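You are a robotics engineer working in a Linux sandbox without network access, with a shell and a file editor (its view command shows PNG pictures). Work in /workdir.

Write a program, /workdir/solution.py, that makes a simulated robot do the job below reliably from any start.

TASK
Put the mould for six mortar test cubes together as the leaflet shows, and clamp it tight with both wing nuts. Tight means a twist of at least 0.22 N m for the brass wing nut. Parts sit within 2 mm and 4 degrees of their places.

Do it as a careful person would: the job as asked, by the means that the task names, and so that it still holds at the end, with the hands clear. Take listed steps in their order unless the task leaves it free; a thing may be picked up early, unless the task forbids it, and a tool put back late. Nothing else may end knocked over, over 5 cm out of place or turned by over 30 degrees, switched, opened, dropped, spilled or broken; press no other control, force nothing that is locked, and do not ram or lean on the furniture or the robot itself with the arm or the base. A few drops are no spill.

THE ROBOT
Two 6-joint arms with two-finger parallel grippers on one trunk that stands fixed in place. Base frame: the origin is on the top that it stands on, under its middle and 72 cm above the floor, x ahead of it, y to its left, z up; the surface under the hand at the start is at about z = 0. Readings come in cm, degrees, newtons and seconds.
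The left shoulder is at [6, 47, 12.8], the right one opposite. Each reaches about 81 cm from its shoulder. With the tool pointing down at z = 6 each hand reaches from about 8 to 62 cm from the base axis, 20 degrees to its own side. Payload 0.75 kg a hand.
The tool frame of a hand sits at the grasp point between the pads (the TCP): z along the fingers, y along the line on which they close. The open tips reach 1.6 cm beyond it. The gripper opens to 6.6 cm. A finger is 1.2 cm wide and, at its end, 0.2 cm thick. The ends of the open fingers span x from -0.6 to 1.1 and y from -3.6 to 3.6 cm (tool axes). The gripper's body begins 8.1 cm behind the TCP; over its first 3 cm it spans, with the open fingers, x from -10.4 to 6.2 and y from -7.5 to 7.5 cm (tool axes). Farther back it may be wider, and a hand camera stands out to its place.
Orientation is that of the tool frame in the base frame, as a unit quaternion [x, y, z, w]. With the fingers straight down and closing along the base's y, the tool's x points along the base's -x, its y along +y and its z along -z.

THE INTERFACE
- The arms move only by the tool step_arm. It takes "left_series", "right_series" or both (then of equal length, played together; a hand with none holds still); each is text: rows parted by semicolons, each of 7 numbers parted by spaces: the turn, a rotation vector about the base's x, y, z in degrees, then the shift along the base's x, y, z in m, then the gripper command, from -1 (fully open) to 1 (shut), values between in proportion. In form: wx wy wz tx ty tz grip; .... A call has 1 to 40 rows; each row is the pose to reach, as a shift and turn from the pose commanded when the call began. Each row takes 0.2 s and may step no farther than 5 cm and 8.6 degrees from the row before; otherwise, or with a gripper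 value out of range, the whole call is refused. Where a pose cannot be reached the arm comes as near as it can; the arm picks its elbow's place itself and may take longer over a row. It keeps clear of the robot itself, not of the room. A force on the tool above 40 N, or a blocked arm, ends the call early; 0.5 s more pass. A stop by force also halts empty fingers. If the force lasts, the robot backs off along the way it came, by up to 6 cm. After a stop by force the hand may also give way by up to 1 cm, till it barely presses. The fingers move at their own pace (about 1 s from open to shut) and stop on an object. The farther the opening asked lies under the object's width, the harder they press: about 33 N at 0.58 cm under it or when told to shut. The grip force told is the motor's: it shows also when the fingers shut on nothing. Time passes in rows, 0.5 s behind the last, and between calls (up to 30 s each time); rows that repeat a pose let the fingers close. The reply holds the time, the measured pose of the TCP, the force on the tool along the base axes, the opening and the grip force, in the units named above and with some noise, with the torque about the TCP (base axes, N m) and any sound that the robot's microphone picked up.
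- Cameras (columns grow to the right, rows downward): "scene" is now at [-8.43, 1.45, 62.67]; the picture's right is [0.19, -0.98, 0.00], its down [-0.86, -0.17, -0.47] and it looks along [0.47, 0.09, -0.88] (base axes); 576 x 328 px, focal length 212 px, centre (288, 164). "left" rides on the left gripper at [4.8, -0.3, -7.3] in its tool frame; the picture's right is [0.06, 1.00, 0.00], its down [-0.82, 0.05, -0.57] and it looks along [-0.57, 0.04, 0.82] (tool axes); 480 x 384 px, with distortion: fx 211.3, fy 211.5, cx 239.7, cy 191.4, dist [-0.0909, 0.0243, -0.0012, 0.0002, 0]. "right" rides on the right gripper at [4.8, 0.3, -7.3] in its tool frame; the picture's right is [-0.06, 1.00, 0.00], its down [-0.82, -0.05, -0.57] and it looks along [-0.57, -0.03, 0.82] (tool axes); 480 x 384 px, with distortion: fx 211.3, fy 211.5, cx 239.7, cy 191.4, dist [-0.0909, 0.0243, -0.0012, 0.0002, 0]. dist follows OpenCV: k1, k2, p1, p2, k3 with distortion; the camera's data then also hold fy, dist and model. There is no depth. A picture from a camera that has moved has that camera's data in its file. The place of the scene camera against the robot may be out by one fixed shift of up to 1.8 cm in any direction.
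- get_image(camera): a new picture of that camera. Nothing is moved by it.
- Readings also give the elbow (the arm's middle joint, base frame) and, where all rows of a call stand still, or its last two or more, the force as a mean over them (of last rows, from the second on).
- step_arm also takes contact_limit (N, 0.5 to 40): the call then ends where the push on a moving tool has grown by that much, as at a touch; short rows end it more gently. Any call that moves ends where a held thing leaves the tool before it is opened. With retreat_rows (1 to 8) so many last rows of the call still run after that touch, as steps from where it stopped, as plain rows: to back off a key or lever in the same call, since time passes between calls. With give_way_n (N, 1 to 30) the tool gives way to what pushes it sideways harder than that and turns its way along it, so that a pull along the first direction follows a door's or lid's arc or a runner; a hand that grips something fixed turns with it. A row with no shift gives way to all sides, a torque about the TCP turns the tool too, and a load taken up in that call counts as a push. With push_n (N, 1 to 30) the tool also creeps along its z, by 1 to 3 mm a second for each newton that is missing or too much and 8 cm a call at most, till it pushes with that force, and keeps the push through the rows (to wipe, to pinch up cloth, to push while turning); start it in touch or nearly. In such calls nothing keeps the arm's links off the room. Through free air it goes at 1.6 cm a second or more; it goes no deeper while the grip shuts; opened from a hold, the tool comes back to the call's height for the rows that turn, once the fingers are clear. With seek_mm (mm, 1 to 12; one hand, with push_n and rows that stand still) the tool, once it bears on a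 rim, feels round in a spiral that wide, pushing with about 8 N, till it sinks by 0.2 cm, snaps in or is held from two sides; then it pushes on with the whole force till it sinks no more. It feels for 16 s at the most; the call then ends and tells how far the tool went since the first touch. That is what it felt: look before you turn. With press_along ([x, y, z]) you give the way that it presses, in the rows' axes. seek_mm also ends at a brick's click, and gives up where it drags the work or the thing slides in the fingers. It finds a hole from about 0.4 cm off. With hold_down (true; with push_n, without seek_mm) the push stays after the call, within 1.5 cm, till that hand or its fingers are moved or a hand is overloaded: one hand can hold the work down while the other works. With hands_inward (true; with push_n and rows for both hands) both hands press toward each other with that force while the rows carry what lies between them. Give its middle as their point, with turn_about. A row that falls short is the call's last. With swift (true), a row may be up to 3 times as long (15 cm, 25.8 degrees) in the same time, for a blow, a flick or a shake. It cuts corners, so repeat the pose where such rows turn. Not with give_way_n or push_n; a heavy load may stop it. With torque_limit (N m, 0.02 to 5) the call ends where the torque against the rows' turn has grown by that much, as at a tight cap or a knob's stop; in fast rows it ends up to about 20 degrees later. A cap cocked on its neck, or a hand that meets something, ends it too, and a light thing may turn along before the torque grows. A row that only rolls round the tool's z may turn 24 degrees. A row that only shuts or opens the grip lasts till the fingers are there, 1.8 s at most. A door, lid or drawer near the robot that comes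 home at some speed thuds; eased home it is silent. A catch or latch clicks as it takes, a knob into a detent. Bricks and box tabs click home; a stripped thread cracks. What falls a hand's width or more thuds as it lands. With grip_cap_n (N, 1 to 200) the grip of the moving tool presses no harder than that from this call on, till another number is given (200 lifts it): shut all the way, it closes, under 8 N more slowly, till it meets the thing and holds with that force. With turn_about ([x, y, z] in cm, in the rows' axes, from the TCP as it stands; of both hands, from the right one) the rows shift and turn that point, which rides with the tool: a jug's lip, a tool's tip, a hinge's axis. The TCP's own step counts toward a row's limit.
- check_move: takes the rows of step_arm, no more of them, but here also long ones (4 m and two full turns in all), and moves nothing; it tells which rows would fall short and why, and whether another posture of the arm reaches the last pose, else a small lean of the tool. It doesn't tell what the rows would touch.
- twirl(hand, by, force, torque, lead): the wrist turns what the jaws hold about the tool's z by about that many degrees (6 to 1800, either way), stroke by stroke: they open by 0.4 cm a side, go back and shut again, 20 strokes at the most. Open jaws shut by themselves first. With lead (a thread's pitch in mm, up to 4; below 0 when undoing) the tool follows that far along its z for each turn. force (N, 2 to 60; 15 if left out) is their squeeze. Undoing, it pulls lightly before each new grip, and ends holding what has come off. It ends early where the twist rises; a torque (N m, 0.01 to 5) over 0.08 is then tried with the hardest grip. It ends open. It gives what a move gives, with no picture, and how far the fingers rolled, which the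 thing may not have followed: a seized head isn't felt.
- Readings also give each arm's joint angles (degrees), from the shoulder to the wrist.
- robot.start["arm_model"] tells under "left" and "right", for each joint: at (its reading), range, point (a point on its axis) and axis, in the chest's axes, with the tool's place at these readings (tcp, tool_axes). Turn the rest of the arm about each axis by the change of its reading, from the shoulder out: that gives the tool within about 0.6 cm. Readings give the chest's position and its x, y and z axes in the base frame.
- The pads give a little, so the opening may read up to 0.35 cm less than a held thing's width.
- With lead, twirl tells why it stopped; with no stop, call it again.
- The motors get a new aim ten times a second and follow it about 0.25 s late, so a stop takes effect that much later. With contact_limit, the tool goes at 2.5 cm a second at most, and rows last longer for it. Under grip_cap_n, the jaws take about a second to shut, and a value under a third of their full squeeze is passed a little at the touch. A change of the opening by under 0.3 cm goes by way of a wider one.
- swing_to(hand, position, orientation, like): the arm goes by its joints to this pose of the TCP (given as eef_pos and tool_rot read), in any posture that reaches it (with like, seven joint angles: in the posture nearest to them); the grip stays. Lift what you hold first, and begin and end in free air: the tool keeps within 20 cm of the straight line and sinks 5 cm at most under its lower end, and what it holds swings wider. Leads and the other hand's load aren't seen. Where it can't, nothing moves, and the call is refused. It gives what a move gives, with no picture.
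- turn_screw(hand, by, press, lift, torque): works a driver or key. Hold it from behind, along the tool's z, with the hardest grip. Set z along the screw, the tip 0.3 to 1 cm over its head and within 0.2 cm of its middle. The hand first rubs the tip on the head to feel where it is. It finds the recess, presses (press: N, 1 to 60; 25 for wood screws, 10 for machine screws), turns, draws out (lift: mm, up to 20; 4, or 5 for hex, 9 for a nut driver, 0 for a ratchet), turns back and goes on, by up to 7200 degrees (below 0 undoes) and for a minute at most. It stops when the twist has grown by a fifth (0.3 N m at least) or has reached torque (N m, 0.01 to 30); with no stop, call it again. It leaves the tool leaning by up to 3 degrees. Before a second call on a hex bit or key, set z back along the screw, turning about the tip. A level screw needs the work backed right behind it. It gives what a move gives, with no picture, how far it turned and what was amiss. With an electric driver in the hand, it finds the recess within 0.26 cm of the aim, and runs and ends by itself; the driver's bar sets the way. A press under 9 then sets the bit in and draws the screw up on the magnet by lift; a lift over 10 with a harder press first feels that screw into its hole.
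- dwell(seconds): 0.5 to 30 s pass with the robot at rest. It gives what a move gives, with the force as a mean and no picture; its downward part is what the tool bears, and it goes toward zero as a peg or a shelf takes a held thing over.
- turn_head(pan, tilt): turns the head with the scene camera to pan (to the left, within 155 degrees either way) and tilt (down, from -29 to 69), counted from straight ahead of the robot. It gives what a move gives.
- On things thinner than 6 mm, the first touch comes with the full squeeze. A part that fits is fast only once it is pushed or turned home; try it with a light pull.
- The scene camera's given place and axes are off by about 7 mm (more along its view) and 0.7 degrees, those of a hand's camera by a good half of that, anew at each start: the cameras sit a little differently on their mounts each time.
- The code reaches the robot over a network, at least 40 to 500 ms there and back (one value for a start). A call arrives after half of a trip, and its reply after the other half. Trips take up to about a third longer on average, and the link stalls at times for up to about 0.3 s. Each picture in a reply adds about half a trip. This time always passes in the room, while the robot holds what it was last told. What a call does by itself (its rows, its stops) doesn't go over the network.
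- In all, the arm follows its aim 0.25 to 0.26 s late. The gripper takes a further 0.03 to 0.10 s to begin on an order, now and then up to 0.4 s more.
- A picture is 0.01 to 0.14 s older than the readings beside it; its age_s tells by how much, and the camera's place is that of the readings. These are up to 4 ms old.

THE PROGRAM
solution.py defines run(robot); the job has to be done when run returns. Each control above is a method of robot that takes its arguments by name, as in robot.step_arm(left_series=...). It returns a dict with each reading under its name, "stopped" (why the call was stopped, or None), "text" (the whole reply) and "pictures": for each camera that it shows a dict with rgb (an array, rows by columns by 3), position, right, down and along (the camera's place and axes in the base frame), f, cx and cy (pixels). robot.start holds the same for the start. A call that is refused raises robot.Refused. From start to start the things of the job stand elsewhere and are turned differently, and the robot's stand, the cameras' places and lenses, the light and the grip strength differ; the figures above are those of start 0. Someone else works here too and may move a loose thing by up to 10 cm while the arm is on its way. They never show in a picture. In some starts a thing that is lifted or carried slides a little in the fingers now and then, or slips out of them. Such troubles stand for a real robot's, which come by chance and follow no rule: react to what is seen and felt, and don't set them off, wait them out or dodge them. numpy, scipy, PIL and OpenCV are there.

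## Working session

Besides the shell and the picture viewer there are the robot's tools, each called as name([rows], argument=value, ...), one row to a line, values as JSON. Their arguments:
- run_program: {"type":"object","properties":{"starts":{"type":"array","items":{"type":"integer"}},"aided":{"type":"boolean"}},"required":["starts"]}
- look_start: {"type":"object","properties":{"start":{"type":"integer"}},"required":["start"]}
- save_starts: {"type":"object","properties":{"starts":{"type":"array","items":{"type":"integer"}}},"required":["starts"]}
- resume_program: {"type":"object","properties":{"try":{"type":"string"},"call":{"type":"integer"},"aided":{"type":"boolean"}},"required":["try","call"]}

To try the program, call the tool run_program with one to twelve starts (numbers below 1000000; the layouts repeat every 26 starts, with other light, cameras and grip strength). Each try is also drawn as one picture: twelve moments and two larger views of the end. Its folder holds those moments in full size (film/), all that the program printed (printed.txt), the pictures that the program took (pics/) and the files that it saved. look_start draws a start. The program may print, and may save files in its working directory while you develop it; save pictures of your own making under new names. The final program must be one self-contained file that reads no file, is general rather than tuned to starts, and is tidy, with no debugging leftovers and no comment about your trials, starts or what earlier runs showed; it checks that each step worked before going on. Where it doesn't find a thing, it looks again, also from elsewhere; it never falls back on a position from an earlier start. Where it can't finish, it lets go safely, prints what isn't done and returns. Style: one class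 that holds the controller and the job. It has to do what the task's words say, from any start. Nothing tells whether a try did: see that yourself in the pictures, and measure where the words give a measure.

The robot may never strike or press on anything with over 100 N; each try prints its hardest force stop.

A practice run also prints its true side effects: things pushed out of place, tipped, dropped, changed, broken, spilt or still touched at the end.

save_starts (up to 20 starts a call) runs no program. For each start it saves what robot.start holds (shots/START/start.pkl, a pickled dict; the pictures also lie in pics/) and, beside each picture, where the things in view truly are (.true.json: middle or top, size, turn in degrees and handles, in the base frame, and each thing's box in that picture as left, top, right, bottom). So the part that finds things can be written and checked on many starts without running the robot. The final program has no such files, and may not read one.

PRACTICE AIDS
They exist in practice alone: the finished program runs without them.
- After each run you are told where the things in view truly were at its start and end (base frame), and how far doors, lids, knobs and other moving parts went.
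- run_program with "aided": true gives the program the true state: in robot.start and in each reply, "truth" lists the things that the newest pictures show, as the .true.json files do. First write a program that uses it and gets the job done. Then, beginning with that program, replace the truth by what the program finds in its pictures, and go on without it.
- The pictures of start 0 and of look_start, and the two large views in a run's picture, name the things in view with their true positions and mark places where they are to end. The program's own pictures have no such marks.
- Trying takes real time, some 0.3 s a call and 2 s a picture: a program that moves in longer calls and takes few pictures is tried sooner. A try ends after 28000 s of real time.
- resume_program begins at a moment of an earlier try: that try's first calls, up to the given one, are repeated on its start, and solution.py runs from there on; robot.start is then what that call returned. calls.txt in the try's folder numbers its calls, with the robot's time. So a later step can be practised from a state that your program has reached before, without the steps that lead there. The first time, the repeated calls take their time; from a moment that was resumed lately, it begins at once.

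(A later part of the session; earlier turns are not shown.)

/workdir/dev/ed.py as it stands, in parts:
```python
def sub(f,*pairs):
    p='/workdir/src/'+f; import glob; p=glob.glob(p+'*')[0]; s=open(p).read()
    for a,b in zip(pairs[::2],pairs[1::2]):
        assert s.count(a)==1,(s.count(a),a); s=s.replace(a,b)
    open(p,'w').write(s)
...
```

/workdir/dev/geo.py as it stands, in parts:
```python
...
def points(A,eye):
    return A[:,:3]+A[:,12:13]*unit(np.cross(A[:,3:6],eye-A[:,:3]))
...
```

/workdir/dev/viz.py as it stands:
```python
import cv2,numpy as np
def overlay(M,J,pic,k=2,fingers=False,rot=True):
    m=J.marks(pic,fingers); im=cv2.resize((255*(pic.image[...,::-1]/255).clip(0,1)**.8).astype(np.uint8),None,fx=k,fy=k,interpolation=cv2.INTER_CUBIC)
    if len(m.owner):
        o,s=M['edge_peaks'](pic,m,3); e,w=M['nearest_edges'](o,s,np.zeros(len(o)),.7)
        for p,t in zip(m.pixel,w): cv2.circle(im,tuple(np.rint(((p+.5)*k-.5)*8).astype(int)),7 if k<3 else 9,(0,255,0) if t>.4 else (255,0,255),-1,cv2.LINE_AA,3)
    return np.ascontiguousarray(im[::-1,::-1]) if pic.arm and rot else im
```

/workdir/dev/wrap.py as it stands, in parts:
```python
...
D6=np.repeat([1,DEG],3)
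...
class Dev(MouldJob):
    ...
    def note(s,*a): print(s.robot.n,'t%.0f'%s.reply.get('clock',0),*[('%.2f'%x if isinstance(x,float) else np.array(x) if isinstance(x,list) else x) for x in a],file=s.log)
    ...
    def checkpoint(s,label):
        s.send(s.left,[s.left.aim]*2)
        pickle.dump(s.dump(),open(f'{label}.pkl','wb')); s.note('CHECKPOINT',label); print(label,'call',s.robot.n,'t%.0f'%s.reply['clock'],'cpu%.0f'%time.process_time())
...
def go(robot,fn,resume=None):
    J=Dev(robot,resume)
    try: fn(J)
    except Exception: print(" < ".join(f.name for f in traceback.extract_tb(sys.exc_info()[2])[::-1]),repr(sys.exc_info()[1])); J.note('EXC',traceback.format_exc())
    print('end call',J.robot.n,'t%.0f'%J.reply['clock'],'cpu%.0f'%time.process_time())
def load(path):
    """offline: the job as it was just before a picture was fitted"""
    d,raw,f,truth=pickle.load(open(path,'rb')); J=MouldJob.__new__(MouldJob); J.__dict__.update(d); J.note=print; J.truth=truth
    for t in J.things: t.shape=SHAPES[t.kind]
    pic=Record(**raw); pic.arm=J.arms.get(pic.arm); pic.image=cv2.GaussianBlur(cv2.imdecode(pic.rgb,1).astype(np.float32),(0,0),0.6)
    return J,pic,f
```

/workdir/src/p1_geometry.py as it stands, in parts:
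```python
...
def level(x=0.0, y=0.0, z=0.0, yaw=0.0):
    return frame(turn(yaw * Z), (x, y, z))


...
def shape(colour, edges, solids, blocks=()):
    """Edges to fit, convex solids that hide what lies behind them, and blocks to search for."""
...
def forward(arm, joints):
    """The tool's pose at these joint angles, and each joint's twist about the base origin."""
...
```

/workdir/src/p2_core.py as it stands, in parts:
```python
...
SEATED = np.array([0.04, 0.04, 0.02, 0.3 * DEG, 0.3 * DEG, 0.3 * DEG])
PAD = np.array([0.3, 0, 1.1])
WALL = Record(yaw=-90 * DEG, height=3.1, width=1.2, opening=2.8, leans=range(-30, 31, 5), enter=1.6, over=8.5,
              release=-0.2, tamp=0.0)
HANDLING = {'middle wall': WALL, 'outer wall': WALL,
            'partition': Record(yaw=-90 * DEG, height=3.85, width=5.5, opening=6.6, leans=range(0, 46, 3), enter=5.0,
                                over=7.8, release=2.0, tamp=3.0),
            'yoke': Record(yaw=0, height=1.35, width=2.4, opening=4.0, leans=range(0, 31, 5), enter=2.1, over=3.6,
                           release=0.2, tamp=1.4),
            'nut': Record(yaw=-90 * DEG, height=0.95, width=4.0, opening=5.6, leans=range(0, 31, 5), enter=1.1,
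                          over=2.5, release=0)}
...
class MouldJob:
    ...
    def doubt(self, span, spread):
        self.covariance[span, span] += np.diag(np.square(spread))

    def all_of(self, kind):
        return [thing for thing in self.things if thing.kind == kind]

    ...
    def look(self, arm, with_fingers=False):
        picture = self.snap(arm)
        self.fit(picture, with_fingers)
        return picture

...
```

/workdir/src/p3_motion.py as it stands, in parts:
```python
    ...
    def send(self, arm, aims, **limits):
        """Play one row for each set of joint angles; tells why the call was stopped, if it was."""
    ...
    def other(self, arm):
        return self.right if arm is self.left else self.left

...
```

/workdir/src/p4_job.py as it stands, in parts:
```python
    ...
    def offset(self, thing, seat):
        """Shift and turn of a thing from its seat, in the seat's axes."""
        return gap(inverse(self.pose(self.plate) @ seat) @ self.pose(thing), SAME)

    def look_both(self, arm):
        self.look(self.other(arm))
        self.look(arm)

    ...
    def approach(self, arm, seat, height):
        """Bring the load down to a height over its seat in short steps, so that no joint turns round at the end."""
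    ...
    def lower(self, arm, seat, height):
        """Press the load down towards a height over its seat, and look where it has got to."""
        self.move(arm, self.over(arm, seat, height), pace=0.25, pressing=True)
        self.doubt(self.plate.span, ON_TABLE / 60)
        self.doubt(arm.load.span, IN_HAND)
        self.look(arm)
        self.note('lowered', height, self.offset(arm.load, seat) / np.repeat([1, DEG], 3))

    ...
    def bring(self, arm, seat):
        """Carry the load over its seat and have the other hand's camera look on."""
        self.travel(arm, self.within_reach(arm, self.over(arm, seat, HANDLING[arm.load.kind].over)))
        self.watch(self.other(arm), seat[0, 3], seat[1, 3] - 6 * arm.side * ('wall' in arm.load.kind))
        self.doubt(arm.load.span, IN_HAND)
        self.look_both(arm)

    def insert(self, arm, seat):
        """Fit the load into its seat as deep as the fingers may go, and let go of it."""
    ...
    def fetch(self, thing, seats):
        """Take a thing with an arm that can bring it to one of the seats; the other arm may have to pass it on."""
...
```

```bash
cd /workdir; cat src/p3_motion.py
```

```text
    # ------------------------------------------------------------------------ moving

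    def take_aim(self, arm):
        """Command the pose that the arm already has, so that the commanded pose is known exactly."""
        arm.aim = arm.joints + arm.sag
        pose = forward(arm, arm.aim)[0]
        with suppress(self.robot.Refused):
            self.read(self.robot.swing_to(hand=arm.name, position=pose[:3, 3].tolist(),
                                          orientation=Rotation.from_matrix(pose[:3, :3]).as_quat().tolist(),
                                          like=self.reply[arm.name + '_joint angles']))

    def send(self, arm, aims, **limits):
        """Play one row for each set of joint angles; tells why the call was stopped, if it was."""
        origin, arm.aim = forward(arm, arm.aim)[0], aims[-1]
        steps = [gap(forward(arm, aim)[0], origin) for aim in aims]
        rows = [np.r_[step[3:] / DEG, step[:3] / 100, arm.grip] for step in steps]
        text = ';'.join(' '.join(f'{value:.6f}' for value in row) for row in rows)
        self.read(self.robot.step_arm(**{arm.name + '_series': text}, **limits))
        stopped = self.reply['stopped']
        if stopped:
            self.take_aim(arm)
        return stopped

    def play(self, arm, path, pressing=False, **limits):
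        """Send the joints along a path, aiming ahead by each one's sag and by the dead band it has to take up."""
        for first in range(0, len(path), 26):
            aims, last = [arm.aim], arm.joints
            slack = old_slack = np.clip(arm.aim - arm.sag - last, -arm.band, arm.band)
            for joints in path[first:first + 26]:
                slack, last = np.clip(slack + 20 * (joints - last), -arm.band, arm.band), joints
                step = gap(forward(arm, joints + arm.sag + slack)[0], forward(arm, aims[-1])[0])
                parts = int(max(np.linalg.norm(step[:3]) / 4.6, np.linalg.norm(step[3:]) / (8.2 * DEG))) + 1
                aims += list(np.linspace(aims[-1], joints + arm.sag + slack, parts + 1)[1:])
            stopped = self.send(arm, aims[1:] + aims[-1:], **limits)
            if stopped:
                return stopped
            lag, taken_up = arm.aim - arm.sag - arm.joints, np.abs(slack) > 0.99 * arm.band
            surprise = (lag - np.where(taken_up, slack, np.clip(lag, -arm.band, arm.band))) * (not pressing)
            if np.abs(surprise).max() > 3 * DEG:
                self.take_aim(arm)
                return 'it fell short'
            if len(path) < 6:
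                turned = taken_up & (slack * old_slack < 0)
                arm.band = np.clip(arm.band + 0.12 * turned * surprise * np.sign(slack), DEAD_BAND / 2, DEAD_BAND * 2)
            arm.sag = arm.sag + 0.6 * surprise
        return None

    def joints_for(self, arm, pose, joints):
        offsets = self.state[arm.offsets]
        return backward(arm, pose @ inverse(nudge(self.state[arm.wobble])), joints + offsets) - offsets

    def move(self, arm, *goals, pace=3.2, **options):
        """Take the tool through true poses along straight lines."""
        start, path = self.pose(arm), [arm.joints]
        for goal in goals:
            for pose in line(arm, start, goal, pace):
                path.append(self.joints_for(arm, pose, path[-1]))
            start = goal
        return self.play(arm, path[1:], **options)

    def miss(self, arm, goal):
        """How far, sideways and in height, the fingertips or the foot of the load are off their goal."""
        points = np.array([(0.3, 3, 1.6), (0.3, -3, 1.6), (0.3, 0, -3)])
        if arm.load:
            foot = box(arm.load.shape.low, arm.load.shape.high * (1, 1, 0.5))
            points = apply(inverse(self.pose(arm)) @ self.pose(arm.load), foot)
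        errors = apply(goal, points) - apply(self.pose(arm), points)
        return np.hypot(*errors[:, :2].T).max(), np.abs(errors[:, 2]).max()

    def settle(self, arm, goal, sideways, height):
        """Correct the tool until its readings put it at the goal."""
        for _ in range(5):
            if np.all(np.less(self.miss(arm, goal), (sideways, height))):
                return
            self.move(arm, goal, pace=1.5)

    def set_fingers(self, arm, opening):
        grip = float(np.clip(1 - opening / 3.3, -1, 1))
        if grip != arm.grip:
            arm.grip = grip
            self.send(arm, [arm.aim] * 2)

    @staticmethod
    def excess(arm, pose):
        """By how much the wrist would have to stretch beyond its reach."""
        return np.linalg.norm(apply(pose, -WRIST_LENGTH * Z) - arm.shoulder) - WRIST_REACH

    def within_reach(self, arm, pose):
        """The pose, drawn towards the shoulder as far as it has to be."""
        for _ in range(3):
            inward = unit((arm.shoulder - apply(pose, -WRIST_LENGTH * Z)) * (1, 1, 0))
            pose = level(*inward * max(0, self.excess(arm, pose) + 0.5)) @ pose
        return pose

    def can_reach(self, arm, pose):
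        bearing = np.arctan2(*(pose[:2, 3] - arm.shoulder[:2])[::-1])
        return self.excess(arm, pose) < 0 and abs(wrap(heading(pose @ DOWN) - bearing)) < 160 * DEG

    def raised(self, arm, pose):
        """The pose, lifted till the fingers and their load pass over everything on the table."""
        lowest = apply(pose, np.array([(0.3, 0, 1.7), (6.2, 0, -7), (-10.4, 0, -9)]))[:, 2].min()
        if arm.load:
            corners = box(arm.load.shape.low, arm.load.shape.high)
            lowest = min(lowest, apply(pose @ inverse(self.pose(arm)) @ self.pose(arm.load), corners)[:, 2].min())
        tallest = max([apply(self.pose(thing), box(thing.shape.low, thing.shape.high))[:, 2].max()
                       for thing in self.things if not hasattr(thing.parent, 'joints')] + [STUD_TOP])
        return level(z=max(0, tallest + 1.8 - lowest)) @ pose

    def travel(self, arm, goal):
        """Go to a pose over the top of everything; large turns are made in the open."""
        start = self.pose(arm)
        stops = [self.within_reach(arm, self.raised(arm, pose)) for pose in (start, goal)]
        if abs(hand_angles(arm, start)[0] - hand_angles(arm, goal)[0]) > 60 * DEG:
            place = 25, 20 * arm.side, max(stop[2, 3] for stop in stops)
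            stops[1:1] = [frame(stop[:3, :3], place) for stop in stops]
        other = self.other(arm)
        if min((stop[1, 3] - self.pose(other)[1, 3]) * arm.side for stop in stops[1:] + [goal]) < 16:
            self.park(other)
        path = [start]
        for stop in stops + [goal]:
            if np.abs(gap(stop, path[-1]) * np.repeat([1, 20], 3)).max() > 0.3:
                path.append(stop)
        stopped = self.move(arm, *path[1:])
        if stopped:
            raise RuntimeError(f'the {arm.name} arm was stopped on its way: {stopped}')

    def other(self, arm):
        return self.right if arm is self.left else self.left

    def park(self, arm):
        self.travel(arm, hand_at((23, 28 * arm.side, 22), -55 * DEG * arm.side))
```

```bash
cd /workdir; cat src/p4_job.py
```

```text
    # ------------------------------------------------------------------------ finding things

    def survey(self):
        """Find every part in the scene camera's picture, with both hands lifted out of its way."""
        for arm in self.arms.values():
            self.take_aim(arm)
            self.move(arm, hand_at((25, 22 * arm.side, 34), -20 * DEG * arm.side))
        picture = self.snap()
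        for kind, count in STOCK.items():
            found = [pose for score, pose in self.search(picture, kind)[:count] if score > 0.5]
            if len(found) < count:
                raise RuntimeError(f'no {kind} was found')
            for pose in found:
                thing = self.new_thing(kind, None, pose, ON_TABLE * (2, 2, 1, 1, 1, 5 if kind == 'nut' else 1))
                for x, y in RACK_PLACES if kind == 'rack' else ():
                    self.new_thing('partition', thing, level(x, y, RACK_FLOOR), IN_RACK)
        self.plate, = self.all_of('plate')
        self.fit(picture)

    def calibrate(self, arm):
        """Learn the arm's joint offsets and its camera's mount from several views of the plate."""
        side = arm.side
        for number, (x, y, z, yaw, lean) in enumerate(((-3, 9, 17, -40, 5), (-4, 5, 14, 10, 0),
                                                       (0, 4, 13, -90, 5), (2, 14, 13, -100, 28))):
            place = self.pose(self.plate)[:3, 3] + (x, y * side, z)
            self.move(arm, self.within_reach(arm, hand_at(place, yaw * side * DEG, lean * DEG)))
            self.look(arm, with_fingers=number < 3)
            if not self.met(self.plate):
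                raise RuntimeError(f'the {arm.name} camera does not see the base')

    def watch(self, arm, x, y):
        """Post an arm at its own end of the mould, with its camera on a place in the plate's frame."""
        yaw = -arm.side * 90 * DEG + arm.side * 12 * DEG
        place = np.array([x, y, 13]) - 20 * turn(yaw * Z) @ X
        self.travel(arm, self.pose(self.plate) @ hand_at(place, yaw, 25 * DEG))
        self.set_fingers(arm, 6.6)

    def check_grooves(self, wall, picture):
        """Turn the belief about an outer wall round if its grooves show on the other side."""
        merits = []
        for _ in range(2):
            marks = self.marks(picture)
            y = apply(inverse(self.pose(wall)), marks.point)[:, 1]
            near = (marks.owner == wall.number) & (np.abs(y[:, None] - GROOVES).min(1) < 0.36)
            trust = nearest_edges(*edge_peaks(picture, marks, 3), np.zeros(len(y)), 0.6)[1]
            merits.append((trust[near] - 0.6).sum())
            wall.rest = wall.rest @ level(yaw=np.pi)
        if merits[1] > merits[0]:
            wall.rest = wall.rest @ level(yaw=np.pi)
        self.note('grooves', merits)
        return abs(merits[1] - merits[0]) > 3

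    # ------------------------------------------------------------------------ planning

    def obstacles(self, but):
        """Points on the edges of everything that stands about."""
        return np.vstack([apply(self.pose(thing), np.vstack([thing.shape.point + thing.shape.radius[:, None] * axis
                                                             for axis in (X, Y)]))
                          for thing in self.things if thing is not but and not thing.lost])

    @staticmethod
    def grips(kind):
        """Tool poses in a thing's frame."""
        how = HANDLING[kind]
        return [hand_at(how.height * Z, yaw, lean * DEG) @ level(*-PAD)
                for lean in how.leans for yaw in (how.yaw, how.yaw + np.pi)]

    def plan(self, arm, thing, start, goals, seating=True):
        """The best grip with which an arm can take a thing at start and bring it to one of the goals, if any."""
        how, plans = HANDLING[thing.kind], []
        for grip, goal in product(self.grips(thing.kind), goals):
            lean = np.arccos(-grip[2, 2]) / DEG
            ends = level(z=2.5) @ start @ grip, level(z=how.enter * seating + 1.5) @ goal @ grip
            if all(self.can_reach(arm, end) for end in ends) and not (seating and thing.kind == 'nut' and lean > 1):
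                stretch = max(-3, *(self.excess(arm, end) for end in ends))
                backwards = [abs(wrap(heading(end @ DOWN) + arm.side * 60 * DEG)) > 110 * DEG for end in ends]
                plans.append(Record(cost=lean + 3 * stretch + np.dot((25, 40), backwards), arm=arm, grip=grip, goal=goal))
        obstacles = self.obstacles(thing) if plans else None
        for plan in sorted(plans, key=lambda plan: plan.cost):
            ends = start @ plan.grip, level(z=(how.enter - 1.2) * seating) @ plan.goal @ plan.grip
            if all(room(hand_bodies(end, how.opening), obstacles) > 0.1 for end in ends):
                return plan
        return None

    def best_plan(self, thing, start, goals):
        plans = [self.plan(arm, thing, start, goals) for arm in self.arms.values()]
        return min(filter(None, plans), key=lambda plan: plan.cost, default=None)

    def free_spots(self, thing):
        """Poses on bare table between the arms, the more central ones first."""
        picture = self.look(None)
        camera, spots = inverse(self.locate_camera(picture)[0]), []
        bare = (np.abs(chroma(picture.image) - picture.table).max(-1) < 0.12) | (picture.image.max(-1) < 90)
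        rim = np.stack(np.meshgrid(*(np.linspace(-half, half, 9) for half in thing.shape.high[:2] + 2.5), 0), -1)
        for x, y, yaw in product(range(12, 44, 2), range(-12, 13, 2), (0, 45, 90, 135)):
            spot = level(x, y, 0, yaw * DEG)
            points = apply(spot, rim.reshape(-1, 3))
            pixels = project(picture.lens, apply(camera, points))
            if sample(bare.astype(np.float32), pixels[None]).mean() > 0.9 and np.hypot(*points[:, :2].T).min() > 7:
                spots.append((abs(y) + 0.3 * abs(x - 18), spot, points))
        for other in self.things:
            if other is not thing and other.parent is None:
                local = inverse(self.pose(other))
                spots = [spot for spot in spots
                         if not (np.abs(apply(local, spot[2])[:, :2]) < other.shape.high[:2] + 0.5).all(1).any()]
        return [spot[1] for spot in sorted(spots, key=lambda spot: spot[0])]

    def plan_handover(self, thing, goals):
        """How one arm can set a thing down where the other can take it on to a goal."""
        plans = []
        for spot in self.free_spots(thing):
            onward = self.best_plan(thing, spot, goals)
            plan = onward and self.plan(self.other(onward.arm), thing, self.pose(thing),
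                                        [spot, spot @ level(yaw=np.pi)], seating=False)
            if plan:
                plan.cost += onward.cost
                plans.append(plan)
            if len(plans) == 12:
                break
        return min(plans, key=lambda plan: plan.cost, default=None)

    # ------------------------------------------------------------------------ handling things

    def take(self, arm, thing, grip):
        """Grasp a thing with a grip given in its frame and lift it a little."""
        how = HANDLING[thing.kind]
        above = thing.shape.high[2] - how.height + 1.2

        def goal(height=0.0):
            return level(z=height) @ self.pose(thing) @ grip

        self.travel(arm, self.within_reach(arm, goal(above + 3)))
        self.set_fingers(arm, how.opening)
        self.doubt(thing.span, ON_TABLE * (0.2, 0.2, 0, 0, 0, 0.3) * (thing.parent is None))
        self.look(arm)
        self.move(arm, goal(above), pace=1.5)
        self.look(arm)
        if not self.met(thing):
            return False
        self.settle(arm, goal(above), 0.2, 0.4)
        self.move(arm, goal(0.15), pace=0.8)
        self.look(arm)
        self.settle(arm, goal(), 0.1, 0.12)
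        held = inverse(self.pose(arm)) @ self.pose(thing)
        self.set_fingers(arm, 0)
        self.note('grip', thing.kind, arm.opening, gap(held, inverse(grip)) / np.repeat([1, DEG], 3))
        if abs(arm.opening - how.width + 0.15) > 0.4:
            self.set_fingers(arm, how.opening)
            return False
        self.hold(arm, thing, held)
        self.look(arm)
        self.move(arm, level(z=2.2) @ self.pose(arm), pace=0.8)
        self.doubt(arm.wobble, WOBBLE)
        self.doubt(thing.span, IN_HAND / 2)
        self.look(arm)
        return self.met(thing)

    def hold(self, arm, thing, held):
        """Believe that the fingers have squared the thing up between them."""
        how = HANDLING[thing.kind]
        pad = level(*PAD)
        closing = held[:3, :3] @ turn(how.yaw * Z) @ Y
        held = pad @ spin(np.cross(closing, Y) * np.sign(closing[1])) @ inverse(pad) @ held
        held = level(y=-apply(held, how.height * Z)[1]) @ held
        self.put(thing, arm, held, IN_HAND, pivot=pad)
        arm.load = thing

    def tool_for(self, arm, pose):
        """Where the tool must be for its load to have this pose."""
        return pose @ inverse(self.pose(arm.load)) @ self.pose(arm)

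    def over(self, arm, seat, height):
        """Where the tool must be for its load to be at a height over a seat on the plate."""
        return self.tool_for(arm, self.pose(self.plate) @ level(z=height) @ seat)

    def offset(self, thing, seat):
        """Shift and turn of a thing from its seat, in the seat's axes."""
        return gap(inverse(self.pose(self.plate) @ seat) @ self.pose(thing), SAME)

    def look_both(self, arm):
        self.look(self.other(arm))
        self.look(arm)

    def height_over(self, thing, seat):
        """How far the highest corner of a thing's foot is above its seat."""
        foot = box(thing.shape.low, thing.shape.high * (1, 1, 0))
        return apply(inverse(self.pose(self.plate) @ seat) @ self.pose(thing), foot)[:, 2].max()

    def approach(self, arm, seat, height):
        """Bring the load down to a height over its seat in short steps, so that no joint turns round at the end."""
        self.move(arm, self.over(arm, seat, height + 1.3), pace=1.5)
        self.look_both(arm)
        for rest in (0.7, 0.35, 0.1, 0, 0):
            self.move(arm, self.over(arm, seat, height + rest), pace=0.3)
            if rest < 0.2 and self.miss(arm, self.over(arm, seat, height))[0] < 0.1:
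                break
        self.note('offset', self.offset(arm.load, seat) / np.repeat([1, DEG], 3))

    def lower(self, arm, seat, height):
        """Press the load down towards a height over its seat, and look where it has got to."""
        self.move(arm, self.over(arm, seat, height), pace=0.25, pressing=True)
        self.doubt(self.plate.span, ON_TABLE / 60)
        self.doubt(arm.load.span, IN_HAND)
        self.look(arm)
        self.note('lowered', height, self.offset(arm.load, seat) / np.repeat([1, DEG], 3))

    def trial_seats(self, arm, seat):
        """The seat, then places round it; a blocked hand slides away from its shoulder, so all lie a little short."""
        inward = unit((apply(inverse(self.pose(self.plate)), arm.shoulder) - seat[:3, 3]) * (1, 1, 0))
        for along, across in ((6, 0), (6, 0), (16, 0), (6, 10), (6, -10), (-5, 0), (18, 10), (18, -10), (0, 0), (25, 0)):
            yield level(*(along * inward + across * np.cross(Z, inward)) / 100) @ seat

    def let_go(self, arm, parent, pose, spread):
        thing, arm.load = arm.load, None
        self.set_fingers(arm, HANDLING[thing.kind].opening)
        self.put(thing, parent, pose, spread)
        self.doubt(arm.wobble, WOBBLE)
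        self.move(arm, self.within_reach(arm, level(z=3.5) @ self.pose(arm)), pace=1.0)

    def set_down(self, arm, spot):
        """Put the load on the table."""
        self.travel(arm, self.within_reach(arm, self.tool_for(arm, level(z=3) @ spot)))
        self.doubt(arm.load.span, IN_HAND)
        self.look(arm)
        self.settle(arm, self.tool_for(arm, level(z=0.8) @ spot), 0.3, 0.2)
        self.move(arm, self.tool_for(arm, level(z=-0.15) @ spot), pace=0.3, pressing=True)
        pose = self.pose(arm.load)
        self.let_go(arm, None, level(*pose[:2, 3], 0, heading(pose)), ON_TABLE / 4)
        self.look(arm)

    def bring(self, arm, seat):
        """Carry the load over its seat and have the other hand's camera look on."""
        self.travel(arm, self.within_reach(arm, self.over(arm, seat, HANDLING[arm.load.kind].over)))
        self.watch(self.other(arm), seat[0, 3], seat[1, 3] - 6 * arm.side * ('wall' in arm.load.kind))
        self.doubt(arm.load.span, IN_HAND)
        self.look_both(arm)

    def insert(self, arm, seat):
        """Fit the load into its seat as deep as the fingers may go, and let go of it."""
        thing, how = arm.load, HANDLING[arm.load.kind]
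        for trial in self.trial_seats(arm, seat):
            self.approach(arm, trial, how.enter + 0.3)
            self.lower(arm, trial, how.enter - 0.9)
            if self.height_over(thing, seat) < how.enter - 0.35:
                break
            self.note('BLOCKED')
        else:
            raise RuntimeError(f'the {thing.kind} does not go in')
        obstacles = self.obstacles(thing)
        free = [height for height in np.arange(how.release, how.enter - 1.0, 0.1)
                if room(hand_bodies(self.over(arm, seat, height), how.opening), obstacles) > 0.1]
        self.lower(arm, seat, min(free, default=how.enter - 1.0))
        self.let_go(arm, self.plate, seat, SEATED)

    def is_seated(self, arm, thing, seat):
        """Look whether a thing is down in its seat; if not, the belief is left where it seems to be."""
        for height, unsure in ((0, 0.1), (1.5, 1.0)):
            self.put(thing, self.plate, level(z=height) @ seat, SEATED * (1 + height) + np.r_[unsure * Z, 0, 0, 0])
            self.look_both(arm)
            self.note('seated?', thing.kind, self.offset(thing, seat) / np.repeat([1, DEG], 3), self.met(thing))
            if self.met(thing):
                break
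        return self.met(thing) and self.offset(thing, seat)[2] < 0.13

    def tamp(self, arm, thing, seat, grip):
        """Push a thing that sticks down into its seat with the fingertips."""
        how = HANDLING[thing.kind]
        down = self.pose(self.plate) @ level(z=thing.shape.high[2] - how.height + 0.5) @ seat @ grip
        self.settle(arm, level(z=how.enter) @ down, 0.2, 0.5)
        self.set_fingers(arm, how.tamp)
        self.move(arm, level(z=-0.5) @ down, pace=0.4, pressing=True)
        self.move(arm, level(z=3) @ down, pace=1.0)
        self.set_fingers(arm, how.opening)

    # ------------------------------------------------------------------------ the steps

    def fetch(self, thing, seats):
        """Take a thing with an arm that can bring it to one of the seats; the other arm may have to pass it on."""
        for _ in range(5):
            plate = self.pose(self.plate)
            goals = [plate @ seat for seat in seats]
            direct = self.best_plan(thing, self.pose(thing), goals)
            plan = direct or self.plan_handover(thing, goals)
            if not plan:
                raise RuntimeError(f'no arm can bring the {thing.kind} to its place')
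            self.note('plan', plan.cost, np.arccos(-plan.grip[2, 2]) / DEG, plan.arm.name, plan.goal[:3, 3], bool(direct))
            if not self.take(plan.arm, thing, plan.grip):
                raise RuntimeError('no grasp')
            if direct:
                plan.seat = inverse(plate) @ plan.goal
                return plan
            self.set_down(plan.arm, plan.goal)
            self.park(plan.arm)
        raise RuntimeError(f'the {thing.kind} could not be picked up')

    def mount(self, thing, seats):
        """Put a thing into one of the seats; tells which."""
        plan = self.fetch(thing, seats)
        self.bring(plan.arm, plan.seat)
        self.insert(plan.arm, plan.seat)
        for _ in range(3):
            if self.is_seated(plan.arm, thing, plan.seat):
                return plan.seat
            self.tamp(plan.arm, thing, plan.seat, plan.grip)
        raise RuntimeError(f'the {thing.kind} does not go down into its seat')

    def fit_walls(self):
        self.mount(self.all_of('middle wall')[0], both_ways(0, 0, PLATE_TOP))
        seats = [level(-WALL_X, 0, PLATE_TOP), level(WALL_X, 0, PLATE_TOP, np.pi)]
        for wall in self.all_of('outer wall'):
            plan = self.best_plan(wall, self.pose(wall), [self.pose(self.plate)])
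            self.travel(plan.arm, self.within_reach(plan.arm, level(z=6) @ self.pose(wall) @ plan.grip))
            self.set_fingers(plan.arm, 6.6)
            self.check_grooves(wall, self.look(plan.arm))
            used = self.mount(wall, seats)
            seats = [seat for seat in seats if seat[0, 3] * used[0, 3] < 0]
        self.checkpoint('walls')

    def fit_partitions(self):
        """The rack's near row fills the mould's far row, and the other way round, so that each is within reach."""
        partitions = sorted(self.all_of('partition'), key=lambda thing: self.pose(thing)[0, 3])
        for x, row in ((WALL_X / 2, partitions[:4]), (-WALL_X / 2, partitions[4:])):
            for y, partition in zip(GROOVES, sorted(row, key=lambda thing: self.pose(thing)[1, 3])):
                self.mount(partition, both_ways(x, y, PLATE_TOP))
        self.checkpoint('partitions')

    def fit_yokes(self):
        for y, yoke in zip((-STUD_Y, STUD_Y), self.all_of('yoke')):
            self.mount(yoke, both_ways(0, y, YOKE_FOOT))
        self.checkpoint('yokes')

    def prepare(self):
        self.survey()
        self.calibrate(self.right)
        self.park(self.right)
        self.calibrate(self.left)
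        self.checkpoint('ready')


def run(robot):
    MouldJob(robot).run()
```

```bash
cd /workdir; cat dev/wrap.py; cat dev/mock.py; cat dev/ed.py; cat dev/lg.sh; cat dev/show.py; cat solution.py; ls runs; ls runs/016_start11 | head -30
```

```text
"""dev-only: builds the program from src/, adds logging, overlays, checkpoints"""
import os
os.environ['OMP_NUM_THREADS']=os.environ['OPENBLAS_NUM_THREADS']='1'
import sys,pickle,time,glob,traceback,copy
sys.path.insert(0,'/workdir/dev')
SRC=''.join(open(f).read() for f in sorted(glob.glob('/workdir/src/p*.py')))
exec(compile(SRC,'built.py','exec'))
from viz import overlay
cv2.setNumThreads(1)
np.set_printoptions(precision=2,suppress=True,linewidth=250,floatmode='fixed')
D6=np.repeat([1,DEG],3)
class Proxy:
    def __init__(s,r): s.r=r; s.n=0; s.start=r.start; s.Refused=r.Refused; s.last=None; s.truth=r.start.get('truth')
    def __getattr__(s,k):
        def f(**kw):
            s.n+=1; o=getattr(s.r,k)(**kw); s.last=o; s.truth=o.get('truth') or s.truth; return o
        return f
class Dev(MouldJob):
    SKIP=('robot','log','reply')
    def __init__(s,robot,resume=None):
        open('built.py','w').write(SRC); os.makedirs('ov',exist_ok=True); s.log=open('log.txt','w',buffering=1); p=Proxy(robot)
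        if resume:
            d=pickle.load(open(resume,'rb')); d=d[0] if isinstance(d,tuple) else d; p.n=d.pop('calls'); s.__dict__.update(d); s.robot=p; s.reply=robot.start
            for t in s.things: t.shape=SHAPES[t.kind]
        else: super().__init__(p)
    def note(s,*a): print(s.robot.n,'t%.0f'%s.reply.get('clock',0),*[('%.2f'%x if isinstance(x,float) else np.array(x) if isinstance(x,list) else x) for x in a],file=s.log)
    def dump(s): return dict({k:v for k,v in s.__dict__.items() if k not in s.SKIP},calls=s.robot.n)
    def checkpoint(s,label):
        s.send(s.left,[s.left.aim]*2)
        pickle.dump(s.dump(),open(f'{label}.pkl','wb')); s.note('CHECKPOINT',label); print(label,'call',s.robot.n,'t%.0f'%s.reply['clock'],'cpu%.0f'%time.process_time())
    def play(s,arm,path,**k):
        o=super().play(arm,path,**k)
        if path:
            r=s.reply; s.note(' mv',arm.name[0],len(path),'P' if k.get('pressing') else '','at',s.pose(arm)[:3,3],'err',gap(forward(arm,arm.joints)[0],forward(arm,path[-1])[0])/D6,'dq',(arm.joints-path[-1])/DEG,'F',r[arm.name+'_contact_force'],o or '')
        return o
    def read(s,reply):
        super().read(reply)
        if hasattr(s,'things') and reply.get('text') and any(w in reply['text'] for w in('sound','short','heard','thud','click')): s.note('TEXT',[l for l in reply['text'].split('\n') if any(w in l for w in('sound','short','heard','thud','click'))].__repr__()[:400])
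    def fit(s,pic,with_fingers=False):
        t0=time.process_time(); T0=s.locate_camera(pic)[0]
        raw=dict(vars(pic),image=None,arm=pic.arm and pic.arm.name,rgb=cv2.imencode('.png',s.robot.last['pictures'][pic.arm.name if pic.arm else 'scene']['rgb'])[1]) if 'pictures' in s.robot.last and s.robot.last['pictures'] else None
        sh=[t.shape for t in s.things]
        for t in s.things: t.shape=None
        pickle.dump((s.dump(),raw,with_fingers,s.robot.truth),open(f'ov/{s.robot.n:04d}.pkl','wb'))
        for t,x in zip(s.things,sh): t.shape=x
        super().fit(pic,with_fingers)
        held=[f'{a.name[0]}-held {s.state[a.load.span]/D6}' for a in s.arms.values() if a.load]
        s.note(' see',pic.arm.name[0] if pic.arm else 's','%.1fs'%(time.process_time()-t0),'jump',gap(s.locate_camera(pic)[0],T0)/D6,' '.join('%s%d:%.0f/%d'%(t.kind[:2],t.number,10*t.support,t.shown) for t in s.things if t.shown>=12),*held)
        cv2.imwrite(f'ov/{s.robot.n:04d}.jpg',overlay(globals(),s,pic,2,with_fingers),[1,88])
def go(robot,fn,resume=None):
    J=Dev(robot,resume)
    try: fn(J)
    except Exception: print(" < ".join(f.name for f in traceback.extract_tb(sys.exc_info()[2])[::-1]),repr(sys.exc_info()[1])); J.note('EXC',traceback.format_exc())
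    print('end call',J.robot.n,'t%.0f'%J.reply['clock'],'cpu%.0f'%time.process_time())
def load(path):
    """offline: the job as it was just before a picture was fitted"""
    d,raw,f,truth=pickle.load(open(path,'rb')); J=MouldJob.__new__(MouldJob); J.__dict__.update(d); J.note=print; J.truth=truth
    for t in J.things: t.shape=SHAPES[t.kind]
    pic=Record(**raw); pic.arm=J.arms.get(pic.arm); pic.image=cv2.GaussianBlur(cv2.imdecode(pic.rgb,1).astype(np.float32),(0,0),0.6)
    return J,pic,f
"""offline: ideal kinematics, no pictures; catches plain bugs and reach problems"""
import sys,json; sys.path.insert(0,'/workdir/dev')
from wrap import *
K={'mould base':'plate','outer mould wall':'outer wall','middle mould wall':'middle wall','mould yoke':'yoke','brass wing nut':'nut'}
class Bot:
    Refused=ValueError
    def __init__(s,n): s.start=pickle.load(open(f'/workdir/shots/{n}/start.pkl','rb')); s.r=dict(s.start); s.n=0; s.pics=0; s.t=0; s.tr=json.load(open(f'/workdir/shots/{n}/pics/000_scene.true.json'))['things']; s.warn=set()
    def swing_to(s,**kw): return dict(s.r)
    def step_arm(s,**kw):
        J=s.J; s.n+=1
        for name,arm in J.arms.items():
            if name+'_series' not in kw: continue
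            if not hasattr(arm,'q'): arm.q=arm.joints.copy()
            rows=np.array([r.split() for r in kw[name+'_series'].split(';')],float); assert len(rows)<=40; T0=last=forward(arm,arm.q)[0]; s.t+=.2*len(rows)+.9
            for r in rows:
                T=frame(turn(r[:3]*DEG)@T0[:3,:3],T0[:3,3]+100*r[3:6]); g=gap(T,last); last=T
                assert np.linalg.norm(g[:3])<5 and (np.linalg.norm(g[3:])<8.6*DEG or np.linalg.norm(np.cross(g[3:],T[:3,2]))<.01),g
                arm.q=backward(arm,T,arm.q); w=sys._getframe(2); st=[]
                while w: st.append(w.f_code.co_name); w=w.f_back
                st='/'.join(x for x in st[::-1] if x not in('play','move','<module>','job','run'))
                if J.excess(arm,T)>.8: s.warn.add(f'reach {name} {st}')
                if (arm.q<arm.limits[:,0]+.04).any() or (arm.q>arm.limits[:,1]-.04).any(): s.warn.add(f'limit {name} {np.flatnonzero((arm.q<arm.limits[:,0]+.04)|(arm.q>arm.limits[:,1]-.04))} {st}')
                if abs(arm.q[4])<.2: s.warn.add(f'singular {name} {st}')
            T=forward(arm,arm.q)[0]; op=3.3*(1-rows[-1,6])
            for t in J.things:
                if t.kind in HANDLING and np.linalg.norm(apply(T,PAD)-apply(J.pose(t),HANDLING[t.kind].height*Z))<1.2: op=max(op,HANDLING[t.kind].width-.15)
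            s.r.update({name+'_eef_pos':T[:3,3],name+'_tool_rot':Rotation.from_matrix(T[:3,:3]).as_quat(),name+'_joint angles':np.insert(arm.q/DEG,2,0),name+'_opening':op})
        return dict(s.r)
class M(MouldJob):
    def note(s,*a):
        if a[0]=='plan': s.plans.append(a[3][0]+'%.0f'%a[2]+('' if a[5] else '>%.0f,%.0f'%tuple(a[4][:2])))
    def checkpoint(s,l): pass
    def snap(s,arm=None): s.robot.pics+=1; s.robot.t+=1; return Record(arm=arm) if arm else s.pic0
    def new_arm(s,*a):
        r=super().new_arm(*a); r.sag=r.sag*0; return r
    def fit(s,p,f=False):
        for t in s.things: t.support,t.shown=1,100
    def check_grooves(s,w,p): return True
    def search(s,p,kind,*a,**k):
        tr=s.robot.tr
        if kind=='rack': return [(1,level(*np.mean([a['centre'][:2] for a in tr if 'partition' in a['name']],0)))]
        return [(1,level(*a['centre'][:2],0,wrap(2*(a['yaw']+(0 if kind=='nut' else 90))*DEG)/2)) for a in tr if K.get(a['name'])==kind]
if __name__=='__main__':
    DEAD_BAND[:]=1e-5
    for n in eval(sys.argv[1]):
        b=Bot(n); J=M(b); b.J=J; J.plans=[]; b.get_image=lambda camera:b.start; J.pic0=MouldJob.snap(J); J.pic0.image[:]=np.median(J.pic0.image[200:215,200:380].reshape(-1,3),0); J.pic0.table=chroma(J.pic0.image[0,0])
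        try: exec(sys.argv[2])
        except RuntimeError as e: b.warn.add('ERR '+str(e))
        print(n,'calls',b.n,'pics',b.pics,'t%.0f'%b.t,' '.join(J.plans),*sorted(b.warn),sep=' | ')
def sub(f,*pairs):
    p='/workdir/src/'+f; import glob; p=glob.glob(p+'*')[0]; s=open(p).read()
    for a,b in zip(pairs[::2],pairs[1::2]):
        assert s.count(a)==1,(s.count(a),a); s=s.replace(a,b)
    open(p,'w').write(s)
def method(f,name,new):
    """replace a whole method or function (up to the next def / section) by new text"""
    import glob,re; p=glob.glob('/workdir/src/'+f+'*')[0]; s=open(p).read()
    m=re.search(r'^( *)(@staticmethod\n *)?def '+name+r'\(',s,re.M); ind=m.group(1)
    n=re.compile(r'^ {0,%d}(@|def |# ---|class |[A-Z_]+.* = )'%len(ind),re.M).search(s,m.end())
    open(p,'w').write(s[:m.start()]+(new.strip('\n')+('\n\n' if ind else '\n\n\n') if new else '')+(s[n.start():] if n else ''))
#!/bin/bash
# lg.sh RUN FROM TO : compact log
awk -v a=$2 -v b=$3 '$1+0>=a && $1+0<=b' /workdir/runs/$1/log.txt | sed -E 's/ dq \[[^]]*\]//; s/ [0-9.]+s jump \[[^]]*\]//; s/ +/ /g; s/\[ /[/g; s/([ [-])0\./\1./g' | cut -c1-${4:-210}
"""show.py RUN 'n1,n2' cols scale [crop x0,y0,x1,y1 in the upright 2x overlay]"""
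import sys,cv2,numpy as np; sys.path.insert(0,'/workdir/dev')
from mont import mont
r=sys.argv[1]; ns=[int(x) for x in sys.argv[2].split(',')]
ims=[cv2.imread(f'/workdir/runs/{r}/ov/{n:04d}.jpg') for n in ns]
ims=[np.pad(i,((0,max(0,768-i.shape[0])),(0,0),(0,0)))[:,(i.shape[1]-960)//2:][:,:960] for i in ims]
if len(sys.argv)>5: x0,y0,x1,y1=eval(sys.argv[5]); ims=[i[y0:y1,x0:x1] for i in ims]
mont(ims,int(sys.argv[3]),float(sys.argv[4]),labels=ns)
import sys; sys.path.insert(0,'/workdir/dev')
from wrap import *
def job(J):
    J.prepare(); J.fit_walls(); J.fit_partitions(); J.fit_yokes()
def run(robot): go(robot,job)
003_start0
004_start21
005_start21
005_start26
006_start21
006_start5
006_start8
007_start0
007_start21
008_start0
008_start21
009_start0
010_start0
011_start0
012_start0
013_start0
014_start0
014_start11
014_start21
014_start5
015_start5
016_start0
016_start11
016_start4
016_start5
built.py
calls.txt
film
film.png
log.txt
ov
partitions.pkl
pics
printed.txt
ready.pkl
solution.py
walls.pkl
yokes.pkl
```

```bash
cd /workdir; ls runs/016_start11/*.png runs/016_start11/film | head -30; tail -5 runs/016_start11/calls.txt | cut -c1-200; tail -5 runs/016_start11/log.txt | cut -c1-250
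```

```text
runs/016_start11/film.png

runs/016_start11/film:
00_0s.png
01_38s.png
02_69s.png
03_105s.png
04_148s.png
05_190s.png
06_266s.png
07_331s.png
08_467s.png
09_645s.png
10_714s.png
11_817s.png
479 812.3 s step_arm
480 814.7 s step_arm
481 814.8 s get_image
482 815.6 s get_image
483 817.2 s step_arm
480 t815  mv l 8  at [29.18 22.46 12.10] err [ 0.02 -0.01  0.53 -0.55 -0.63 -0.12] dq [ 0.03 -0.86 -0.05 -0.10  0.07 -0.05] F [ 1.70 -1.10 -8.20] 
481 t815  see r 0.5s jump [ 0.00 -0.00  0.01 -0.01 -0.01  0.02] pl0:8/70 pa2:7/30 pa3:8/12 pa4:9/12 pa6:9/45 pa7:8/29 pa8:9/14 mi10:8/105 ou11:9/84 ou12:8/101 yo13:9/232 yo14:9/93
482 t815  see l 0.5s jump [ 0.03 -0.01  0.02 -0.15 -0.00  0.04] pl0:8/50 pa3:7/39 pa4:8/14 pa5:8/31 pa7:6/65 pa8:6/97 pa9:5/57 mi10:8/167 ou11:6/73 ou12:8/24 yo14:8/119 nu16:8/18
482 t815 seated? yoke [-0.00  0.02  0.00 -0.04 -0.16 -0.11] True
483 t817 CHECKPOINT yokes
```

View /workdir/runs/016_start11/film.png

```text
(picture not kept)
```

```bash
cd /workdir; cat > /tmp/e.py <<'EOF'
from ed import *
sub('p2',"""PAD = np.array([0.3, 0, 1.1])
WALL = Record(yaw=-90 * DEG, height=3.1,""","""PAD = np.array([0.3, 0, 1.1])
WALL = Record(pad=PAD, yaw=-90 * DEG, height=3.1,""",
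"'partition': Record(yaw=","'partition': Record(pad=PAD, yaw=","'yoke': Record(yaw=","'yoke': Record(pad=PAD, yaw=",
"'nut': Record(yaw=-90 * DEG, height=0.95","'nut': Record(pad=0.45 * Z, yaw=-90 * DEG, height=1.64")
sub('p4',"level(*-PAD)","level(*-how.pad)","pad = level(*PAD)","pad = level(*how.pad)",
"above = thing.shape.high[2] - how.height + 1.2","above = thing.shape.high[2] - how.height + 2.3 - how.pad[2]")
EOF
PYTHONPATH=dev python3 /tmp/e.py
sed -i 's/apply(T,PAD)/apply(T,HANDLING[t.kind].pad)/' dev/mock.py
python3 - <<'EOF'
import sys; sys.path.insert(0,'/workdir/dev')
from wrap import *
J,pic,f=load('runs/016_start11/ov/0482.pkl')
for a in J.arms.values():
    T,tw=forward(a,a.joints); print(a.name,a.joints/DEG,a.limits.T/DEG,tw[3:,5]@T[:3,2], np.cross(a.home_tool[:3,3]-a.points[5],a.axes[5]))
print(J.truth[0] if J.truth else None)
EOF
cat > solution.py <<'EOF'
import sys; sys.path.insert(0,'/workdir/dev')
from wrap import *
def tr(J):
    return [(t['centre'],t.get('yaw')) for t in (J.robot.truth or []) if 'nut' in t['name']]
def job(J):
    nut=J.all_of('nut')[0]
    plan=J.fetch(nut,[level(0,STUD_Y,7.0,a*DEG) for a in (0,180)])
    arm,seat=plan.arm,plan.seat
    J.bring(arm,seat)
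    J.approach(arm,seat,1.4)
    J.note('TRUTH',str(tr(J)))
    J.checkpoint('overstud')
    for h in (1.0,0.7,0.4):
        J.lower(arm,seat,h); J.look(J.other(arm)); J.note('off',J.offset(nut,seat)/D6,'TRUTH',str(tr(J)))
    for k in range(4):
        aims=[arm.aim+np.eye(6)[5]*DEG*7.5*(i+1) for i in range(6)]
        st=J.send(arm,aims+aims[-1:],torque_limit=0.25)
        J.doubt(nut.span,IN_HAND)
        J.look_both(arm); J.note('roll',st,arm.joints/DEG,J.reply['left_wrist_torque'],J.reply['left_contact_force'],'off',J.offset(nut,seat)/D6,'TRUTH',str(tr(J)))
def run(robot): go(robot,job,resume='/workdir/runs/016_start11/yokes.pkl')
EOF
```

```text
left [ 47.62  -0.74 112.10  -1.78  68.13  51.14] [[-175.00 -104.00    2.00 -175.00 -105.00 -175.00]
 [ 175.00   70.00  178.00  175.00  126.00  175.00]] -0.9999996751703725 [ 0.00 -0.01 -0.00]
right [ 66.10  21.49  83.98   7.04  52.71 -16.27] [[-175.00 -104.00    2.00 -175.00 -105.00 -175.00]
 [ 175.00   70.00  178.00  175.00  126.00  175.00]] 0.9999996775215173 [ 0.00  0.00 -0.00]
{'name': 'mould base', 'centre': [29.1, 11.7, 4.1], 'size': [27.0, 16.4, 8.1], 'yaw': -88.0, 'tilt': 0, 'foot_top_z': [0.0, 8.1]}
```

resume_program(try="016_start11", call=483, aided=true)

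```text
start 11: the program ran to its end; ended at 876 s after 48 calls; force stops 0; side effects: mould nut is still touched; picture: runs/017_start11/film.png
truly, at the start (base frame, cm): mould base middle [29.1, 11.7, 4.1], turned -88.0 degrees; outer mould wall middle [27.5, 39.5, 2.5], turned -96.0 degrees; outer mould wall middle [32.7, 39.4, 2.5], turned -92.0 degrees; middle mould wall middle [50.6, 34.8, 2.5], turned -96.0 degrees; mould partition middle [24.2, -8.7, 2.9], turned -90.0 degrees; mould partition middle [24.2, -12.9, 2.9], turned -90.0 degrees; mould partition middle [24.2, -17.1, 2.9], turned -90.0 degrees; mould partition middle [24.2, -21.3, 2.9], turned -90.0 degrees; mould partition middle [32.8, -8.7, 2.9], turned -90.0 degrees; mould partition middle [32.8, -12.9, 2.9], turned -90.0 degrees; mould partition middle [32.8, -17.1, 2.9], turned -90.0 degrees; mould partition middle [32.8, -21.3, 2.9], turned -90.0 degrees; mould yoke middle [23.4, -28.0, 0.9], turned -85.0 degrees; mould yoke middle [27.2, -37.0, 0.9], turned -94.0 degrees; brass wing nut middle [17.8, 28.1, 1.2], turned -91.0 degrees; brass wing nut middle [20.4, 33.9, 1.2], turned -108.0 degrees
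truly, at the end (base frame, cm): mould base middle [29.0, 11.7, 4.1], turned -88.0 degrees; outer mould wall middle [35.3, 12.0, 3.5], turned 92.0 degrees; outer mould wall middle [22.9, 11.5, 3.5], turned -88.0 degrees; middle mould wall middle [29.1, 11.8, 3.5], turned -88.0 degrees; mould partition middle [31.8, 20.2, 3.5], turned -88.0 degrees; mould partition middle [32.1, 14.6, 3.5], turned -88.0 degrees; mould partition middle [32.3, 9.0, 3.5], turned -88.0 degrees; mould partition middle [32.5, 3.4, 3.5], turned -88.0 degrees; mould partition middle [25.7, 20.0, 3.5], turned -87.0 degrees; mould partition middle [25.9, 14.4, 3.5], turned -88.0 degrees; mould partition middle [26.3, 10.1, 6.3], turned -141.0 degrees; mould partition middle [26.3, 3.2, 3.5], turned -88.0 degrees; mould yoke middle [28.7, 22.5, 6.1], turned 92.0 degrees; mould yoke middle [29.4, 0.9, 6.1], turned -88.0 degrees; brass wing nut middle [28.7, 22.5, 8.9], turned -120.0 degrees; brass wing nut middle [20.4, 33.9, 1.2], turned -108.0 degrees
overstud call 508 t854 cpu6
end call 531 t875 cpu12
```

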